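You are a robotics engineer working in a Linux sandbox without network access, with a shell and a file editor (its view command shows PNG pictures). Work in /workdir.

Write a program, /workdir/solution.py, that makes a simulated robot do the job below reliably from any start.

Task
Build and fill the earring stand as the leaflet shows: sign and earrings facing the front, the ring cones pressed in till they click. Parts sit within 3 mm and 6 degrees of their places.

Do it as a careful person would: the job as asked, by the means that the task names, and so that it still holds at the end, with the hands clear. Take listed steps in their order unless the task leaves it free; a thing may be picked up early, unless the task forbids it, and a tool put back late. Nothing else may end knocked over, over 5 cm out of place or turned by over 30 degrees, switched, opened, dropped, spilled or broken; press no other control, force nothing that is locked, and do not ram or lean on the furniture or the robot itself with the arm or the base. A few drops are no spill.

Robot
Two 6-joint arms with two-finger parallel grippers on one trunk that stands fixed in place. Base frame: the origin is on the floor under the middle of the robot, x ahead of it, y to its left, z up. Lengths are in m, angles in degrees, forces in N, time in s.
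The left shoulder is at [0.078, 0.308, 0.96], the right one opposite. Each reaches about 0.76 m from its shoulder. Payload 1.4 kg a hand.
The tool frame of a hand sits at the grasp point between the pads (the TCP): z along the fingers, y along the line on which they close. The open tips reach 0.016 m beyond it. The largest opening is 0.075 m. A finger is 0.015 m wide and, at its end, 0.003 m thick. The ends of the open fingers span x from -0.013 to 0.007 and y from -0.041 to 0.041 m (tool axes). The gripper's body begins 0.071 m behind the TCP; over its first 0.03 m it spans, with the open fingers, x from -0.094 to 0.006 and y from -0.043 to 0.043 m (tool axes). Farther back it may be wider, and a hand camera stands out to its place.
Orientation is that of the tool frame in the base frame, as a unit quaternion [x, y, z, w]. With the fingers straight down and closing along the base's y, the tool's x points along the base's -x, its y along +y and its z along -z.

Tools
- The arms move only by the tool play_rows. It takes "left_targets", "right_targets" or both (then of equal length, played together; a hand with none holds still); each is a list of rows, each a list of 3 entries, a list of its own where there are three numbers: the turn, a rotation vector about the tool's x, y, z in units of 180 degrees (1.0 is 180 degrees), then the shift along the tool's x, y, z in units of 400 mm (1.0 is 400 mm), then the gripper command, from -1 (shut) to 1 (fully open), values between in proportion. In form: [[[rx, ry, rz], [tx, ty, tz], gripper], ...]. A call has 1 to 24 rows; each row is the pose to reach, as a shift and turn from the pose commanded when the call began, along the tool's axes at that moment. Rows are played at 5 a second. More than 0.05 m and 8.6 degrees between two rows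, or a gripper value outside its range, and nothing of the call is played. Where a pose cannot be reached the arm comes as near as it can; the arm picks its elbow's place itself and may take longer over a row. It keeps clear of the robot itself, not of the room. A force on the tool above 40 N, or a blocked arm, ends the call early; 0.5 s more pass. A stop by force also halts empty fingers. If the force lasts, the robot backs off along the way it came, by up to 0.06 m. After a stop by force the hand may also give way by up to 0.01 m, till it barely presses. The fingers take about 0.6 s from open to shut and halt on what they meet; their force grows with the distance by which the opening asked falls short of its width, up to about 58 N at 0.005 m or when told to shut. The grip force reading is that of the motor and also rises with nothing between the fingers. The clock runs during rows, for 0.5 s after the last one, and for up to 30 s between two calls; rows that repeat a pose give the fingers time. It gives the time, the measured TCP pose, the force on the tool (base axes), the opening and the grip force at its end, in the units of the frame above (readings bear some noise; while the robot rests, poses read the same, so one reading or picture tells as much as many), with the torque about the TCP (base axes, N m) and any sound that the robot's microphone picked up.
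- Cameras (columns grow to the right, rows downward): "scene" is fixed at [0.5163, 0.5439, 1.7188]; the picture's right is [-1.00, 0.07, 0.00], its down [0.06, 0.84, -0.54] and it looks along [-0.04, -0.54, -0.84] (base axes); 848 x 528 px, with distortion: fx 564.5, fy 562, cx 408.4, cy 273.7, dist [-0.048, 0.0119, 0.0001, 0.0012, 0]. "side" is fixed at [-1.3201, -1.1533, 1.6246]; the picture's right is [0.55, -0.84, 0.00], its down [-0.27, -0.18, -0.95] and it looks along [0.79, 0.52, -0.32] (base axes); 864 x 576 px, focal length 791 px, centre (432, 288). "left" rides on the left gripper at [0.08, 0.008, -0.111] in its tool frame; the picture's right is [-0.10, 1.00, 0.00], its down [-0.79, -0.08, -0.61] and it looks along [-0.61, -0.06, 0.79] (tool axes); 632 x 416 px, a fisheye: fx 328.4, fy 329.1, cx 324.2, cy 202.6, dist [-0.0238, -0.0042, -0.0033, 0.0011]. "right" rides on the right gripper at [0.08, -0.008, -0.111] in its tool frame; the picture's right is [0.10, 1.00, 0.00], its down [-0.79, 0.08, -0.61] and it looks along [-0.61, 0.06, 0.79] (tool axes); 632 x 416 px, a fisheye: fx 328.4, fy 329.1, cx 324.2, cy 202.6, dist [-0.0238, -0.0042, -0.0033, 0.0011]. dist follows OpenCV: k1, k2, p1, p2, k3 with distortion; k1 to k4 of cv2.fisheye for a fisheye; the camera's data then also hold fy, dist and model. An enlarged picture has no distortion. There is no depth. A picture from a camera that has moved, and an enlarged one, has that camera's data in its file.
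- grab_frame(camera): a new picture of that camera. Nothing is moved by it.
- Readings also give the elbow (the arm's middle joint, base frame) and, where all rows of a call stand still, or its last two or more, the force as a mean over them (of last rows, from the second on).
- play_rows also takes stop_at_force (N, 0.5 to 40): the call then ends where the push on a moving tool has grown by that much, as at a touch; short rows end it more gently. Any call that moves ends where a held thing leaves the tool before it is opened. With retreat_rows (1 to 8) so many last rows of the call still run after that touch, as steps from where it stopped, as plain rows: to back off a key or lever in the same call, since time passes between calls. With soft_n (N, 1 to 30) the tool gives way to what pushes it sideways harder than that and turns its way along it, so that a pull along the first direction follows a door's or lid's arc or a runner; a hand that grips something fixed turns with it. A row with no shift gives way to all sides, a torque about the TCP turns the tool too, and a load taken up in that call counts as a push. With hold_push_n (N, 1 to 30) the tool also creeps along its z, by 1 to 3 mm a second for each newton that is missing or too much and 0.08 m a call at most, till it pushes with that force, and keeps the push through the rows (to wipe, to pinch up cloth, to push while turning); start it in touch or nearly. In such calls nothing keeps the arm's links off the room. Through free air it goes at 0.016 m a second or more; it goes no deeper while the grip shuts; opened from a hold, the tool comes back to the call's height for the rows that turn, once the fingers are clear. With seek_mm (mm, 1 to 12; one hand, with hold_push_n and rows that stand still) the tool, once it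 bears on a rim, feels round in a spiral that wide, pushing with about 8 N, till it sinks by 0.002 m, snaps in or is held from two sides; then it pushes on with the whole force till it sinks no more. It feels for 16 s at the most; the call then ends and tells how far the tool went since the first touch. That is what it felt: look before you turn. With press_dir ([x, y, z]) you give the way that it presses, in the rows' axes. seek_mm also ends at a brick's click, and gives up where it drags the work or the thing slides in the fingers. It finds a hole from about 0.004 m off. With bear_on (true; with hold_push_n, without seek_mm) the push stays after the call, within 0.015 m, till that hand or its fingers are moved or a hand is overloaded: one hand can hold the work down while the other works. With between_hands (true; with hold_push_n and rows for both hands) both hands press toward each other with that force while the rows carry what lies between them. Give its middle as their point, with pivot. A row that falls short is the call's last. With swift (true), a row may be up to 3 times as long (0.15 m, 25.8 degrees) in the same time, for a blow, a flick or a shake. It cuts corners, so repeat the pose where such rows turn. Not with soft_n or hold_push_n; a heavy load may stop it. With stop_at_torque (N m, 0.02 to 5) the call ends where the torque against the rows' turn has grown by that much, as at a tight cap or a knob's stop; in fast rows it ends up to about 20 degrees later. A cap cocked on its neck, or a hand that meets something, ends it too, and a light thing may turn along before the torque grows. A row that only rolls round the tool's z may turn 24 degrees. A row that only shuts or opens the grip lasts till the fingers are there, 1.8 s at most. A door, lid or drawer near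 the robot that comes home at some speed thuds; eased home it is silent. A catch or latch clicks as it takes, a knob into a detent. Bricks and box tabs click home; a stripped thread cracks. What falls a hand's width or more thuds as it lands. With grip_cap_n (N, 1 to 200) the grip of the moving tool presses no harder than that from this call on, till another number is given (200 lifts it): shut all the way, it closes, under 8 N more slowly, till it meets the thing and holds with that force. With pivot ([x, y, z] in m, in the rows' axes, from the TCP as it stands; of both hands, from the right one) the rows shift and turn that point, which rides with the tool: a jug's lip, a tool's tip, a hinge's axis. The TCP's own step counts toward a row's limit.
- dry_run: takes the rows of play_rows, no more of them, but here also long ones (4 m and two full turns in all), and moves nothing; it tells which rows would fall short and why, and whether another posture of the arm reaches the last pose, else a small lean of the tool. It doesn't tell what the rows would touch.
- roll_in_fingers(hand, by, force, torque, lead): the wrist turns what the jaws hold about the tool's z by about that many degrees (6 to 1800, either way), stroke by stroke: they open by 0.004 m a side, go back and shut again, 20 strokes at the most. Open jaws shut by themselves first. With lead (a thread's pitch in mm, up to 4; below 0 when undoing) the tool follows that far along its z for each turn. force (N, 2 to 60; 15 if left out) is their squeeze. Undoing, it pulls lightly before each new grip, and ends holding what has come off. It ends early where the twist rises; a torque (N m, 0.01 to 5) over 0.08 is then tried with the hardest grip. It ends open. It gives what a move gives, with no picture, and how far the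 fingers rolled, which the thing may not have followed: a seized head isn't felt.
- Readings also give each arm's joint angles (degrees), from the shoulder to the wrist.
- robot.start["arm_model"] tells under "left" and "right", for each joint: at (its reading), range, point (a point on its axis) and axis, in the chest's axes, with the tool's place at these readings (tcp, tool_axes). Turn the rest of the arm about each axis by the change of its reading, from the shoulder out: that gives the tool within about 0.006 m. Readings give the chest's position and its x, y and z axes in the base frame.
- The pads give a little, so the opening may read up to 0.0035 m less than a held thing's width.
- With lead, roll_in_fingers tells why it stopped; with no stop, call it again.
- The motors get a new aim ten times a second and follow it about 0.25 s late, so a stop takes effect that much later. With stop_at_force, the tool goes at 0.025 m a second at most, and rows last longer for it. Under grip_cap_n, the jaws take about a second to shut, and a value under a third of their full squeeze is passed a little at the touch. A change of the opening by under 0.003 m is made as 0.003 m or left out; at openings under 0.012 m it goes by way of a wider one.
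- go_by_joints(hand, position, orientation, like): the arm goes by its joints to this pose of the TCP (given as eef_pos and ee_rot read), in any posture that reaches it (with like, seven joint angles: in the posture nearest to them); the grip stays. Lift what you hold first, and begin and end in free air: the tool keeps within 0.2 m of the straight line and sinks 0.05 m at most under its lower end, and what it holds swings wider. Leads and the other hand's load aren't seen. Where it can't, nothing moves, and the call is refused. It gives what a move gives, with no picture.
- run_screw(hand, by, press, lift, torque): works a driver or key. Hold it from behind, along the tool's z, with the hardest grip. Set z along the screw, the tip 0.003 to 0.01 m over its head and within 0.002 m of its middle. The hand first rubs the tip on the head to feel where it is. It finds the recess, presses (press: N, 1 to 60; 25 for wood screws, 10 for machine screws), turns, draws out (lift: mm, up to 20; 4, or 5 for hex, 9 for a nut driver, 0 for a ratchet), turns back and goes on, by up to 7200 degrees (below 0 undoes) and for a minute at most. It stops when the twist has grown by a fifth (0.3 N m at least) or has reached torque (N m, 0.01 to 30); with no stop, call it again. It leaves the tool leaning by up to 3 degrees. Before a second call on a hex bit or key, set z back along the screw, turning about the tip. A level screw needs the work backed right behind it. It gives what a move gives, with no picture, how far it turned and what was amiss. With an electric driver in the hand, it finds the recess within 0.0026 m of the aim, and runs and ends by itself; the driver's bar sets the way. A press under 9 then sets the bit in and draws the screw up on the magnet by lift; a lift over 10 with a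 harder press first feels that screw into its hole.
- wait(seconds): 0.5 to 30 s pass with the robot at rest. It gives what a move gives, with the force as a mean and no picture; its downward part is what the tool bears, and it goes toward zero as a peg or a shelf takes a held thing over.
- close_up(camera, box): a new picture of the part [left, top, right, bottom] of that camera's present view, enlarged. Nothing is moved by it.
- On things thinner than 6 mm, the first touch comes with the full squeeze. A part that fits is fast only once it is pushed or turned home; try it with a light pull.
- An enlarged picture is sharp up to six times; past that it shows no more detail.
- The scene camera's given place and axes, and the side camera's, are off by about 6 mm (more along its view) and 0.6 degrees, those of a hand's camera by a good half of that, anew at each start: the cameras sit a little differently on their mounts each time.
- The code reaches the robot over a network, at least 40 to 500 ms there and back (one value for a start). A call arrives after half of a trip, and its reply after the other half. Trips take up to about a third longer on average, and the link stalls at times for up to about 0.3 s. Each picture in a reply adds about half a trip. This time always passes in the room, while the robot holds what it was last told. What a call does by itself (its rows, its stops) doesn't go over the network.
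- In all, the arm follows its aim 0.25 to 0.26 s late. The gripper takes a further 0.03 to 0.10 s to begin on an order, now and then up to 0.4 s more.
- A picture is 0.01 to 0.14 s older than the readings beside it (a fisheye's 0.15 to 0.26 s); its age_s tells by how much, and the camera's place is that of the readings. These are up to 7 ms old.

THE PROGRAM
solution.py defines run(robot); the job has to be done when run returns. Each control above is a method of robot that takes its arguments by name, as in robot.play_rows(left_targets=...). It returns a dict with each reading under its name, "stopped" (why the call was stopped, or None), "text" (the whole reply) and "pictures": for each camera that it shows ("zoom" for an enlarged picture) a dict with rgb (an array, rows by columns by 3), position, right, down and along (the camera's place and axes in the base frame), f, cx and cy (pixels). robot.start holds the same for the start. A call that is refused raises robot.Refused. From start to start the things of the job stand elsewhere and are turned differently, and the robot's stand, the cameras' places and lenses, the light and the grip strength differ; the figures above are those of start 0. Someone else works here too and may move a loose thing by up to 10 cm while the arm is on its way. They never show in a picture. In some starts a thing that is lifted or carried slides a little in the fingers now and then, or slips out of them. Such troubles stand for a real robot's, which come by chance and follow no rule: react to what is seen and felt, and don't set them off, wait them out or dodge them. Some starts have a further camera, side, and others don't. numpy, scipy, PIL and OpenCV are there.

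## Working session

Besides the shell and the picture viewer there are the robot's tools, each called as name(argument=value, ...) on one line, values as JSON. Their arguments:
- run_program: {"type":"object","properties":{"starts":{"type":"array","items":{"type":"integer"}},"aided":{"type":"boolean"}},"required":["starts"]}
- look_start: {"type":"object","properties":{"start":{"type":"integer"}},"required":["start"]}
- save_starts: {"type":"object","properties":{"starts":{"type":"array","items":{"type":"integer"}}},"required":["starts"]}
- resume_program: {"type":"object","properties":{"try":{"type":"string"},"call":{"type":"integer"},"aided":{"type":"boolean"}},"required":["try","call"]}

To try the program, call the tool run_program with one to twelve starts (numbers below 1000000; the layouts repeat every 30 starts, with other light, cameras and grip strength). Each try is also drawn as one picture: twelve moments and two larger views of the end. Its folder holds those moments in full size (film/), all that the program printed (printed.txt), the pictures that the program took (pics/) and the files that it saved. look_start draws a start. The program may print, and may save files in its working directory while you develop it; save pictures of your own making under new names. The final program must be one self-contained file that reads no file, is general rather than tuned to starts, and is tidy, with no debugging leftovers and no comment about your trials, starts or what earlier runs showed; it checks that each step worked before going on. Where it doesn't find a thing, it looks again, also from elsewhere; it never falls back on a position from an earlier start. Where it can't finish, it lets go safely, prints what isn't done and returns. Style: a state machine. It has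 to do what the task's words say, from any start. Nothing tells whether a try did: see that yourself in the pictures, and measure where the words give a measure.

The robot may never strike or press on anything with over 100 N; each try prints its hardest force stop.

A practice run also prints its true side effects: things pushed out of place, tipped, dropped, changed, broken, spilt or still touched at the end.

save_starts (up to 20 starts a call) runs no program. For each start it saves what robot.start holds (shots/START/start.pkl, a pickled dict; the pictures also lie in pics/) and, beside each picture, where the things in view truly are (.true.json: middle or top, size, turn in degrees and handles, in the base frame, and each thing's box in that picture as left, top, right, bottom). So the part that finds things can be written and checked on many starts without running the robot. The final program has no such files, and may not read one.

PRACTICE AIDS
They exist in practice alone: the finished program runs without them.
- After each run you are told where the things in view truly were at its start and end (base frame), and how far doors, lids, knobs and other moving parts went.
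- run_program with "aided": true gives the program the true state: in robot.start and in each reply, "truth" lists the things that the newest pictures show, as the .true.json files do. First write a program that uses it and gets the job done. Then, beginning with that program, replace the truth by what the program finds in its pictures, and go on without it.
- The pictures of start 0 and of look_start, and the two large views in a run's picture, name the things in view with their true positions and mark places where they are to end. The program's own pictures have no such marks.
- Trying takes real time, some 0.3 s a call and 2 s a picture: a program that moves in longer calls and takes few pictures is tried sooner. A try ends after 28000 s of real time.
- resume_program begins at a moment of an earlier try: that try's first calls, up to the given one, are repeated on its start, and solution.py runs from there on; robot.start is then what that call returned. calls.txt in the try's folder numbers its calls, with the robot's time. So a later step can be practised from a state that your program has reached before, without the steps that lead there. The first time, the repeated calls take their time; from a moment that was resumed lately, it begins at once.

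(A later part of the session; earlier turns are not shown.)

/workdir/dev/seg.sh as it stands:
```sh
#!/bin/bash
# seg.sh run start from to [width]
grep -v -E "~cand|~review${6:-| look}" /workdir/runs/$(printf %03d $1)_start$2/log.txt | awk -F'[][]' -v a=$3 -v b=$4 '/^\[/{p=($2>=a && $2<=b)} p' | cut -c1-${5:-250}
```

```bash
cd /workdir; for s in 63 78 89 75 64; do echo S$s; n=$(grep -E "=====.*cone" runs/026_start$s/log.txt | head -1 | sed -E 's/^\[([0-9]+)\].*/\1/'); dev/seg.sh 26 $s $n 2000 200 | grep -E "=====|\] +\[|pressed|FAILED|press [0-9]" | sed -E 's/ +/ /g' | cut -c1-190; done; cat dev/t_slid.py dev/t_ho.py
```

```text
S63
[729] sits red card of the bottom row [ 0. -0.5 0.2] [-0.1 -0. 0. ]
[729] ===== fit_in ring cone left [ 0.4 0.14 -0.91] [353. -51.8 770.7] [ 0. 0. 20.]
[739] hover [ 3.4 -0.9 3.8] [-0.3 -0.9 -0.2]
[742] hover [1.4 0.8 1.4] [-0.2 -0.3 0.2]
[744] grip 24.3 [-0.9 -0.9 -1.9] [-0.1 0.1 0. ]
[758] hover [ 0.4 0.9 -1. ] [ 0.4 0.2 -0.2]
[771] [ 0.3 -1.5 10.2] [ 1.3 -1.4 10.3] [ 2.1 -1.1 10.4] [ 3.4 -1.4 10.9] [ 2. -1.2 10.2] [ 0.9 -1.2 9.1]
 pressed [ 2.1 -1.2 9.9] [-0.3 -0.4 -0.3]
[771] FAILED [0. 0. 0.] [0. 0. 0.]
[778] hover [-0.4 0.5 0.2] [-0.1 0.4 -0.1]
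[791] [-2.4 -0.1 6.4] [-0.9 0.6 4.9] [-0.4 0.8 4.6] [0.3 0.8 4.5] [0.3 0.6 0.6] [-0.4 0.3 0.6]
 pressed [-0.4 0.8 1.4] [-0.2 0.2 -0.8]
[792] press 8 [-2.3 0.4 -0. ] [ 0.1 0.4 -0.7]
[793] press 11 [-2.2 0.8 -0.7] [-0. 0.6 -0.4]
[794] press 14 [-3. 0.3 -1.3] [ 0.1 0.7 -0.4]
[795] press 18 snap [-4.7 0.6 -2.9] [ 0.2 1.1 -0.4]
[801] sits right ring cone [0.2 0.8 0.1] [-0.3 0. 0. ]
[801] ===== fit_in ring cone left [ 0.32 -0.27 -0.91] [348.6 117.8 771.2] [ 0. 0. 20.]
[808] hover [ 1. -2.4 0.9] [-0.2 -0.3 -0.4]
[811] hover [-0.8 1. -0.9] [0.3 0.5 0.1]
[813] grip 24.3 [-0.7 0.4 1.1] [-0.3 0.2 0.1]
[823] hover [-1.6 1.3 -2.3] [ 0.2 -0.4 0.3]
[828] hover [1.9 1.2 0.9] [-0. -0.3 -0.2]
[833] hover [0.5 0.5 1.6] [ 0.3 0.6 -0. ]
[846] [-3.2 0.3 9.3] [-2.2 1.5 9.1] [ 2.7 -0.2 9.9] [3.4 0.3 9.8] [ 2.5 -1.3 9.1] [ 1.2 -2.2 8.3]
 pressed [-0.4 0.3 7.1] [-0.9 -1.2 0.2]
[846] FAILED [0. 0. 0.] [0. 0. 0.]
[857] hover [-1.4 -0.4 -1.5] [ 0. -0.6 -0.1]
[862] hover [0.3 0. 0.8] [0.3 0. 0.1]
[873] [-3.1 0.6 9.3] [-2.4 1. 9.2] [1. 1.7 8.2] [1.5 1.6 7.8] [1. 0.6 0.4] [-0.1 -0.4 -0. ]
 pressed [ 0.4 -0.3 0.2] [-0.4 -0.4 -0.4]
[874] press 8 [-1.2 -0.3 -0.8] [-0.1 0.1 -0.3]
[875] press 11 [-1.3 0.6 -1.6] [ 0.2 0.2 -0.3]
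[876] press 14 [-1.6 1.5 -1.8] [ 0.2 0.2 -0.3]
[877] press 18 snap [-3.3 2.4 -3.5] [ 0.2 0.6 -0.3]
[885] sits left ring cone [-0.7 1.2 -0.2] [-0.2 0.1 -0. ]
[895] sits right cheek [1. 0.2 0.3] [-1.3 0.5 0.3]
[895] sits left cheek [ 0.9 0.1 -0.5] [-0.2 0.2 0.5]
[895] sits top rail [ 0.9 1.3 -0.5] [-0.8 2. -0.9]
[895] sits middle rail [ 0.7 0.7 -0.3] [-0.5 0.8 -0.1]
[895] sits bottom rail [ 1.7 0.2 -0.1] [-0.4 -2.1 0.2]
[895] sits sign [1. 2.4 0.9] [-0.1 1.3 0. ]
[895] sits red card of the top row [-0.7 -0.4 0.1] [ 0. -0.1 -0. ]
[895] sits green card of the top row [-0.7 -1.3 0.1] [ 0.2 -0.1 0. ]
[895] sits blue card of the top row [-2.1 -1.5 0.5] [ 0.3 -0.2 0.1]
[895] sits blue card of the middle row [-0.3 -0.5 0.5] [-0.1 0.1 0.1]
[895] sits red card of the middle row [-0. -0.5 0.4] [-0. 0.1 0. ]
[895] sits green card of the middle row [-2.1 -0.8 0. ] [ 0.1 -0.3 0. ]
[895] sits green card of the bottom row [-0.2 -0.5 0.4] [-0. 0.1 0.1]
[895] sits blue card of the bottom row [-0.5 -0.3 0.3] [-0.1 -0. 0. ]
[895] sits red card of the bottom row [ 0. -0.5 0.2] [-0.1 -0. 0. ]
[895] sits right ring cone [0.2 0.8 0.1] [-0.3 0. 0. ]
[895] sits left ring cone [-0.7 1.2 -0.2] [-0.2 0.1 -0. ]
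[896] ['red', 'blue', 'green', 'red', 'blue', 'green', 'red', 'blue', 'green']
S78
[781] sits red card of the bottom row [-1.5 -0.6 0.3] [-0. -0.2 0.1]
[781] ===== fit_in ring cone left [ 0.4 0.14 -0.91] [351.9 -98.7 769.7] [ 0. 0. 20.]
[789] hover [ 5.5 -1.9 2.7] [-0.7 -0.8 -0.3]
[792] hover [-0.3 -1.1 0.1] [-0.1 -0.2 0.2]
[794] grip 24.2 [-0.4 1. -0.2] [ 0.2 -0.1 0.2]
[804] hover [-0.9 0.5 -0.4] [ 0.5 -0.1 -0. ]
[815] [-1. -0.3 9.4] [ 0.6 -0.3 9.6] [ 1.4 -0.2 9.7] [ 2.3 -0.4 10. ] [0.5 2.6 9.9] [-1. 2. 9.4]
 pressed [-0.5 1.3 8.9] [-0.3 0.7 -0.5]
[815] FAILED [0. 0. 0.] [0. 0. 0.]
[822] hover [-0. 3.1 -0.9] [-0.1 0.6 0.3]
[825] hover [ 0.3 0. -0.3] [ 0.3 0.1 -0.1]
[838] [-2.9 -0.4 8.9] [-0.7 0.4 8.9] [-0.1 0.3 8.8] [0.7 0.5 8.8] [-1. 1.3 9.6] [-2.1 1.3 8.8]
 pressed [-1.4 1.5 0.3] [ 0.2 0.5 -0.1]
[844] sits right ring cone [-0.9 1.4 0.1] [-0.2 0. 0. ]
[844] ===== fit_in ring cone left [ 0.4 -0.14 -0.91] [359.5 70.8 770.1] [ 0. 0. 20.]
[851] hover [ 2.1 -1. 3.1] [-0.5 -0.2 -0.3]
[854] hover [-0.3 -0.1 0.6] [0.1 0.2 0. ]
[856] grip 24.2 [ 0.7 -0.4 -1.1] [-0.1 -0.1 0. ]
[865] hover [ 0. 0.3 -2.3] [-0. -0.4 -0.2]
[876] [-0.6 1. 8.4] [1.4 0.9 8.4] [2.2 1.3 8.9] [2.9 1.4 8.8] [2.1 1. 8.3] [-0.3 0.7 -0.6]
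 pressed [ 0.7 -0.2 -0.5] [ 0.2 -0.2 0.2]
[877] press 8 [-0.2 0.9 -1.7] [0.2 0.2 0.2]
[878] press 11 [-1. 0.4 -1.9] [0.2 0.3 0.1]
[879] press 14 [-2. 0.4 -2.8] [0.4 0.6 0.1]
[880] press 18 snap [-3.2 2.2 -4.3] [0.5 0.9 0. ]
[886] sits left ring cone [-0.9 1.1 -0.4] [-0.2 -0.1 -0. ]
[897] sits right cheek [-0.6 0.9 0.3] [-1. 0.3 -0.8]
[897] sits left cheek [ 0.3 0.9 -0.9] [-1. 0.3 0. ]
[897] sits top rail [ 0.9 0.5 -0.4] [-0.3 -0.9 -0.2]
[897] sits middle rail [ 1.1 0.3 -0.3] [-0.2 -2.1 0.1]
[897] sits bottom rail [ 0.2 1. -0.4] [-0.4 0.1 -0.5]
[897] sits sign [-0.4 0.4 0.1] [-0.3 -0.4 0.3]
[897] sits red card of the top row [-0.9 -0.5 -0.1] [-0. -0.2 0. ]
[897] sits green card of the top row [-0.5 -0.1 -0.1] [-0.1 -0.2 0. ]
[897] sits blue card of the top row [ 0.3 -0.5 0.1] [-0. 0.1 0. ]
[897] sits blue card of the middle row [-0.1 -0.5 0.6] [0. 0.1 0.2]
[897] sits red card of the middle row [ 1.1 -0.5 0.6] [0.1 0.3 0. ]
[897] sits green card of the middle row [-0.3 -0.6 0.3] [-0. -0. 0.]
[897] sits green card of the bottom row [-0.9 -0.7 0.3] [ 0. -0.1 0.1]
[897] sits blue card of the bottom row [ 0.7 -1.1 0.8] [0.5 0.3 0.1]
[897] sits red card of the bottom row [-1.5 -0.6 0.3] [-0. -0.2 0.1]
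[897] sits right ring cone [-0.9 1.4 0.1] [-0.2 0. 0. ]
[897] sits left ring cone [-0.9 1.1 -0.4] [-0.2 -0.1 -0. ]
[898] ['red', 'blue', 'green', 'red', 'blue', 'green', 'red', 'blue', 'green']
S89
[722] sits red card of the bottom row [ 0.9 -0.3 0.5] [-0. 0.2 0. ]
[722] ===== fit_in ring cone left [ 0.44 0.37 -0.82] [351.5 -68.2 771.2] [ 0. 0. 20.]
[734] hover [ 2.2 -1.5 4.4] [-0.4 -0.3 0. ]
[739] hover [ 0.6 0.9 -0.6] [-0.1 -0.1 0.1]
[741] grip 24.3 [-0.4 0.4 -0.4] [-0.1 -0.4 0. ]
[755] hover [ 1.4 -0.5 1.4] [-0.2 0.2 0.1]
[758] hover [-0.9 -1.7 -0.2] [-0.3 -0.1 -0.2]
[763] hover [-0.4 0.9 -0.8] [0. 0.1 0. ]
[776] [-3.8 -1.8 3.2] [-1.1 -1.6 2.7] [-0.7 -0.6 2.1] [ 0. -0.5 1.9] [-0.4 -1.8 0.2] [-1.2 -2.1 -0. ]
 pressed [-0.2 -0.6 0.6] [-0.2 0.1 0. ]
[777] press 8 [-1.6 -1.3 -1.5] [-0.2 0.4 0.1]
[778] press 11 [-2.3 -1.7 -2.5] [-0.1 0.7 0.2]
[779] press 14 [-2.7 -1.7 -3.1] [-0.2 0.7 -0. ]
[780] press 18 snap [-3.6 -1.9 -4.7] [-0.2 0.9 0.2]
[786] sits right ring cone [-0.4 -0.5 -0.3] [ 0.1 0. -0. ]
[786] ===== fit_in ring cone left [ 0.32 -0.27 -0.91] [356.7 101.5 770.9] [ 0. 0. 20.]
[793] hover [-1.4 -1.3 -0.3] [0.2 0.5 0.4]
[795] grip 24.3 [ 1.1 0. -1.3] [-0.3 -0.1 -0.2]
[807] hover [ 1.9 1.5 -0.1] [ 0.2 -0.2 -0.2]
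[812] hover [ 0.6 -0.8 -0.1] [-0.1 0.3 0.1]
[825] [-1.1 0.5 9.2] [1.3 1. 8.9] [2.1 1.6 8.8] [2.8 2. 9. ] [ 2.8 -0.6 8.9] [ 1.6 -1.8 8.1]
 pressed [0.6 0.2 8.4] [-0.9 -0.2 -0.6]
[825] FAILED [0. 0. 0.] [0. 0. 0.]
[834] hover [ 0.7 0.7 -0.1] [ 0.1 0.2 -0.3]
[845] [-1.2 -0.3 8.3] [0.3 0.6 8. ] [0.7 0.9 8. ] [1.6 1.6 8.1] [ 0.4 -0.5 6.2] [-1.4 -2.2 -0.5]
 pressed [ 0.2 -0.5 0.1] [-0.8 -0. -0.4]
[846] press 8 [-1.7 -0.8 -1.5] [-0.9 0.4 -0.4]
[847] press 11 [-1.8 -0.9 -1.7] [-0.6 0.7 -0.4]
[848] press 14 [-2.4 -0.7 -2.5] [-0.6 0.6 -0.2]
[849] press 18 snap [-4.3 0.2 -4.3] [-0.4 1. -0.5]
[855] sits left ring cone [-1.6 0.6 -0.1] [-0. -0. -0.]
[866] sits right cheek [ 0.6 -0.9 -0.1] [-0.8 -0.1 0.3]
[866] sits left cheek [ 0.2 -0.6 -0.3] [ 0. -0.2 0.5]
[866] sits top rail [ 0.9 0. -0.3] [-0.1 0.1 -0.2]
[866] sits middle rail [ 0.3 -0.2 -0. ] [ 0.2 -1.1 0.3]
[866] sits bottom rail [ 0.2 -1. 0.2] [ 0.3 -1.8 0.8]
[866] sits sign [ 0.7 0.2 -0.2] [ 0.2 0.3 -0. ]
[866] sits red card of the top row [-0.6 -0.4 0. ] [-0. -0.1 0. ]
[866] sits green card of the top row [-0.9 -0.9 -0. ] [ 0.2 -0.2 -0. ]
[866] sits blue card of the top row [-0.2 -0.6 0.3] [0.1 0. 0. ]
[866] sits blue card of the middle row [-0.6 -0.4 0.3] [-0. -0. 0.1]
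[866] sits red card of the middle row [-0.5 -0.4 0.2] [-0. -0.1 0. ]
[866] sits green card of the middle row [ 1.6 -0.3 2. ] [0. 2.6 0.3]
[866] sits green card of the bottom row [-0.7 -0.5 0.3] [ 0. -0.1 0. ]
[866] sits blue card of the bottom row [ 0.3 -0.1 0.3] [-0.1 0.1 0. ]
[866] sits red card of the bottom row [ 3. -0.8 1.8] [-0.3 2.9 -0.6]
[866] sits right ring cone [-0.4 -0.5 -0.3] [ 0.1 0. -0. ]
[866] sits left ring cone [-1.6 0.6 -0.1] [-0. -0. -0.]
[867] ['red', 'blue', 'green', 'red', 'blue', 'green', 'red', 'blue', 'green']
S75
[795] sits red card of the bottom row [-1.1 -0.5 0.2] [-0. -0.2 0.1]
[795] ===== fit_in ring cone left [ 0.35 -0.61 -0.71] [351.6 -67.3 771.1] [ 0. 0. 20.]
[803] hover [ 2.8 -0.8 4.6] [ 0.4 -1. -0.1]
[806] hover [0.2 1.9 0.1] [-0.1 0. -0.3]
[808] grip 24.4 [0.8 0.7 1.3] [-0.2 -0.2 -0.1]
[820] hover [ 0.9 -0.8 0.1] [-0.2 0.3 0.4]
[831] [-4. -0.2 9.6] [-2.6 0.8 9.5] [2.2 0.9 9.2] [3. 1.1 9.4] [0.7 0.2 5.9] [-1. -0.2 0.5]
 pressed [-0. -0.7 0.8] [ 0. -0.3 -0.3]
[832] press 8 [-0.6 1.3 -0.9] [ 0.1 -0.2 -0.2]
[833] press 11 [-1.4 1.9 -2.2] [ 0.5 0.1 -0.2]
[834] press 14 [-1.8 3.2 -3.2] [ 0.6 0.4 -0.1]
[835] press 18 snap [ 0.3 -0.6 -0.5] [-0.5 -0.1 -0.3]
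[841] sits right ring cone [-0.5 -0.1 -0.4] [-0.1 0.1 0. ]
[841] ===== fit_in ring cone left [ 0.4 -0.14 -0.91] [356. 104. 772.1] [ 0. 0. 20.]
[848] hover [-4.3 6.5 3. ] [1.7 0.9 0.2]
[851] hover [0.7 0.2 2.6] [ 0. -0.2 -0.1]
[853] grip 24.4 [-1.7 0.9 0. ] [-0.2 -0. -0.1]
[863] hover [-7. 0.2 -4.5] [-0.1 1.1 0.2]
[866] hover [-0.2 0.9 -0.1] [ 0.3 1.1 -0.4]
[871] hover [ 0. -0.5 0.3] [-0.1 -0.1 -0.1]
[882] [-2.8 0.8 8.7] [-2.1 0.9 8.6] [2.9 0. 9. ] [3.3 0. 9.1] [2.6 0.7 8.1] [1.8 0.9 7.5]
 pressed [0.1 0.5 1.8] [-0.3 0.6 -0.3]
[883] press 8 [-1. 1. -1.] [-0.3 0.7 -0.1]
[884] press 11 [-1.3 1.2 -1.4] [-0.3 0.7 -0.1]
[885] press 14 [-1.9 1.8 -2.1] [-0.2 0.7 -0. ]
[886] press 18 snap [-2.8 2.7 -3.5] [-0.2 0.8 -0.1]
[892] sits left ring cone [-1.1 0.7 -0.3] [-0.3 -0. -0. ]
[902] sits right cheek [-0.2 0.6 0.5] [-1.8 0.5 -0.3]
[902] sits left cheek [-0.7 0.7 -0.5] [-0.2 0.4 -0.1]
[902] sits top rail [ 0.3 0.6 -0.1] [-0.7 -0.4 -0.7]
[902] sits middle rail [-0.2 0.5 -0.3] [-0.4 0.8 -0.4]
[902] sits bottom rail [ 0. 0.5 -0. ] [-0.5 -0.7 -0.5]
[902] sits sign [-0.6 -0. 0.1] [-0.4 -0.4 -0.1]
[902] sits red card of the top row [-0.7 0.1 -0.1] [-0.1 -0.2 -0. ]
[902] sits green card of the top row [-0.7 -0.4 0. ] [ 0. -0.1 0. ]
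[902] sits blue card of the top row [-1.5 -1.1 -0. ] [ 0.1 -0.2 0.1]
[902] sits blue card of the middle row [ 0.5 -0.5 0.7] [0.1 0.3 0.1]
[902] sits red card of the middle row [-1.3 -0.6 0.2] [ 0.1 -0.2 -0. ]
[902] sits green card of the middle row [-1.4 -0.6 0.3] [ 0.1 -0.2 0. ]
[902] sits green card of the bottom row [ 0.2 -0.6 0.6] [-0. 0.2 0.2]
[902] sits blue card of the bottom row [-1.6 -0.7 0.2] [ 0.1 -0.2 0.1]
[902] sits red card of the bottom row [-1.1 -0.5 0.2] [-0. -0.2 0.1]
[902] sits right ring cone [-0.5 -0.1 -0.4] [-0.1 0.1 0. ]
[902] sits left ring cone [-1.1 0.7 -0.3] [-0.3 -0. -0. ]
[903] ['red', 'blue', 'green', 'red', 'blue', 'green', 'red', 'blue', 'green']
S64
[635] sits red card of the bottom row [ 0.1 -0.4 0.4] [-0.1 0.1 0.1]
[635] ===== fit_in ring cone left [ 0.35 -0.61 -0.71] [ 355.8 -152.1 772.3] [ 0. 0. 20.]
[643] hover [ 1.6 -1.8 4.9] [-0.5 -1.1 -0. ]
[645] grip 24.3 [-1. 2. 0.3] [ 0. -0.1 0. ]
[655] hover [6.4 5.1 1.2] [1.2 0.1 0.5]
[658] hover [-1.9 0.4 -1.3] [ 0.2 -0. -0. ]
[661] hover [-0. -1.4 1.5] [-0.5 0.1 0.1]
[664] hover [-0.7 0. -1.3] [ 0.3 -0.2 -0. ]
[675] [-5.4 -0.4 9.5] [-2.9 1.3 9.1] [1.1 1.4 8.1] [1.8 1.9 8.3] [-1.9 -0.9 4.3] [-3. -1.9 0.4]
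 pressed [ 0.7 -1.6 1.3] [-1. 0.4 -0.9]
[676] press 8 [-2.4 0.1 -1.6] [-0.5 0.7 -0.9]
[677] press 11 [-3.2 0.8 -2.8] [-0.3 0.8 -0.8]
[678] press 14 [-3.4 1.9 -4. ] [-0. 1.1 -0.8]
[679] press 18 snap [-1.7 -2.2 0.1] [-0.7 0.3 -1. ]
[685] sits right ring cone [ 0.3 -0.8 0. ] [0. 0.4 0. ]
[685] ===== fit_in ring cone left [ 0.54 0.45 -0.71] [355.7 18.5 771.7] [ 0. 0. 20.]
[692] hover [-6.4 5.8 0.3] [0.9 0.8 0.1]
[695] hover [-0.5 0.4 -1. ] [0.2 0.4 0.1]
[697] grip 24.3 [-0.1 -0.9 -1.1] [ 0. 0.2 -0.2]
[706] hover [-4.9 -2.1 -4.5] [-0.4 1.1 0.6]
[709] hover [-0.9 0.5 -2. ] [ 0. 0.3 -0.3]
[720] [-3.1 -0.6 8.9] [-0.9 -0.2 2.7] [-0.3 -0.3 2. ] [ 0.1 -0.2 1.9] [-0.3 -1.9 0.3] [-1.1 -1.8 0.2]
 pressed [-0.1 1.2 1. ] [-0.1 0.6 0.6]
[721] press 8 [-1.5 -1. -1.1] [-0.7 0.7 0.3]
[722] press 11 [-1.7 -1.1 -1.5] [-0.5 0.9 0.1]
[723] press 14 [-1.9 -1. -2. ] [-0.5 0.9 0.1]
[724] press 18 snap [-2.7 -1.4 -3.8] [-0.8 1.1 0.2]
[730] sits left ring cone [-0.8 0.5 -0.2] [0.1 0. 0. ]
[741] sits right cheek [ 0.1 -0.6 0.4] [-0.1 0.4 0.2]
[741] sits left cheek [ 0.1 -0.2 -0.3] [-0.3 -0.1 0.3]
[741] sits top rail [ 1.5 0.5 -0.3] [-0.2 -1.9 0.1]
[741] sits middle rail [0.8 0.1 0. ] [-0.1 -2.3 0.1]
[741] sits bottom rail [ 1.1 -0.3 0.2] [-0.1 -2.3 0.2]
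[741] sits sign [ 0.3 1. -0.3] [-0.1 -0.1 0.3]
[741] sits red card of the top row [-0.1 -0.5 0.3] [-0.1 0. 0.1]
[741] sits green card of the top row [-0.2 -0.4 0.2] [-0.1 -0. -0. ]
[741] sits blue card of the top row [-0.3 -0.5 0.2] [0. 0. 0.]
[741] sits blue card of the middle row [-0.6 -0.4 0.4] [-0.1 -0.1 0.1]
[741] sits red card of the middle row [ 0.3 -0.5 0.4] [0. 0.1 0. ]
[741] sits green card of the middle row [-0.1 -0.4 0.2] [ 0. -0. -0.]
[741] sits green card of the bottom row [-0.4 -0.5 0.4] [0.1 0. 0.1]
[741] sits blue card of the bottom row [-0.3 -0.5 0.5] [-0. 0.1 0.1]
[741] sits red card of the bottom row [ 0.1 -0.4 0.4] [-0.1 0.1 0.1]
[741] sits right ring cone [ 0.3 -0.8 0. ] [0. 0.4 0. ]
[741] sits left ring cone [-0.8 0.5 -0.2] [0.1 0. 0. ]
[742] ['red', 'blue', 'green', 'red', 'blue', 'green', 'red', 'blue', 'green']
__name__='x'
exec(open('/workdir/dev/t_ho.py').read())
for s in (2,5):
    job,b,T=setup(s); b.base.rest_on(b.tray,job.working_place())
    for r,(c,yaw,_) in zip(b.rails,[((-157,330,11),-90,0),((-175,-265,11),-90,0),((-142,-265,11),-90,0)]): put(b,r,c,yaw,0)
    for c,col in zip(b.cards,['red','blue','green']*3): c.colour=col
    for seat in job.seats:
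        place=job.support_of(seat).frame@seat.local; used=[x.part for x in job.seats]
        for part in b.parts:
            if part.kind is seat.kind and part.colour==seat.colour and part not in used:
                ch=b.choose_grip(job.arms,part,[(0,place)])
                if ch: break
        arm,grip,_=ch; fake_hold(arm,part,grip); g0=arm.grip_pose(); out=[]
        for ang in (-40,-30,-20,-10,0,10,20,30,40):
            g=g0@at(rotation=turned(ang,EY))
            own=part.shape.distance(apply(g,PALM_POINTS),25*MM)/MM
            out.append('%5.0f%s'%(b.room_for(arm,part,place@g,arm.width+1+2*part.kind.room,part.kind.snap),'*' if own<0 else ' '))
        arm.camera.local=raised(arm.tool,50)@arm.mount
        t=time.time(); n=len(b.spots_for(arm)) if seat.name in('right cheek','sign','top rail','left ring cone','red card of the top row') else -1
        print(s,'%-28s'%seat.name,arm.side[0],'lean %2.0f'%(math.acos(-g0[2,2])/DEG),*out,n,'%.0fs'%(time.time()-t))
        arm.load=None; part.rest_on(job.support_of(seat),place); seat.part=part
exec(open('/workdir/dev/sv.py').read())
Hands.note=lambda *a:None; Bench.note=lambda *a:None
def setup(s):
    class R: start=pickle.load(open(f'/workdir/shots/{s%30}/start.pkl','rb'))
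    job=Job(R); T=true_rails(s)
    sg=[t for f in glob.glob(f'/workdir/shots/{s%30}/pics/*.true.json') for t in (lambda d:d if isinstance(d,list) else d.get('things',d))(json.load(open(f))) if 'sign' in t['name']][0]
    b=job.bench=Bench(pose([sg['centre'][0]+.002,sg['centre'][1]-.355,.752]),job.arms); job.hands=Hands(job.arms,b)
    return job,b,T
def put(b,rail,c,yaw,roll):
    rail.rest_on(b.tray,b.tray.frame@at(*c,turned(yaw+90)@turned(roll,EY))@pose(-np.mean(RAIL.bounds,0)))
    if rail in b.lost: b.lost.remove(rail)
def fake_hold(arm,part,grip):
    arm.angles=arm.posture(part.frame@grip.frame)[0]; arm.camera.local=part.frame@grip.frame@arm.mount; arm.width=grip.width-1; arm.hold(part,grip.frame)
def show(t): return '%s z%s'%((t[:3,3]/MM).round(),t[:3,2].round(2))
if __name__=='__main__':
  for s in (10,18,21,29):
    for roll in (90,-90):
        job,b,T=setup(s); b.base.rest_on(b.tray,job.working_place())
        for seat,ch in zip(job.seats,b.cheeks): ch.rest_on(b.base,b.base.frame@seat.local)
        c,yaw,_=[t for t in T if t[2]>45][0]; rail=b.rails[0]; put(b,rail,c,yaw,roll)
        places=[(0,b.base.frame@job.seats[4].local)]; t0=time.time()
        st=job.begin(rail,places,job.fit_in)
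        if not st: print(s,roll,'no grip'); continue
        A=job.arm; B=job.arms[1-job.arms.index(A)]; t1=time.time()
        print(s,roll,A.side,'grip',(job.grip.frame[:3,3]/MM).round(),'pick',show(rail.frame@job.grip.frame),'margin %.0f'%A.posture(rail.frame@job.grip.frame)[1],'%.1fs'%(t1-t0))
        fake_hold(A,rail,job.grip); m=b.choose_meeting(A,B,places)
        if m is None: print('    no meeting'); continue
        A.camera.local=m@A.mount; _,g,_=b.choose_grip([B],rail,places); tb=rail.frame@g.frame
        print('    A',show(m),(A.posture(m)[0]/DEG).round(),'B',show(tb),(B.posture(tb)[0]/DEG).round(),(g.frame[:3,3]/MM).round(),'clear %.0f'%b.clearance(apply(tb,b.hand_points(28)),rail,60,B),'%.1fs'%(time.time()-t1))
```

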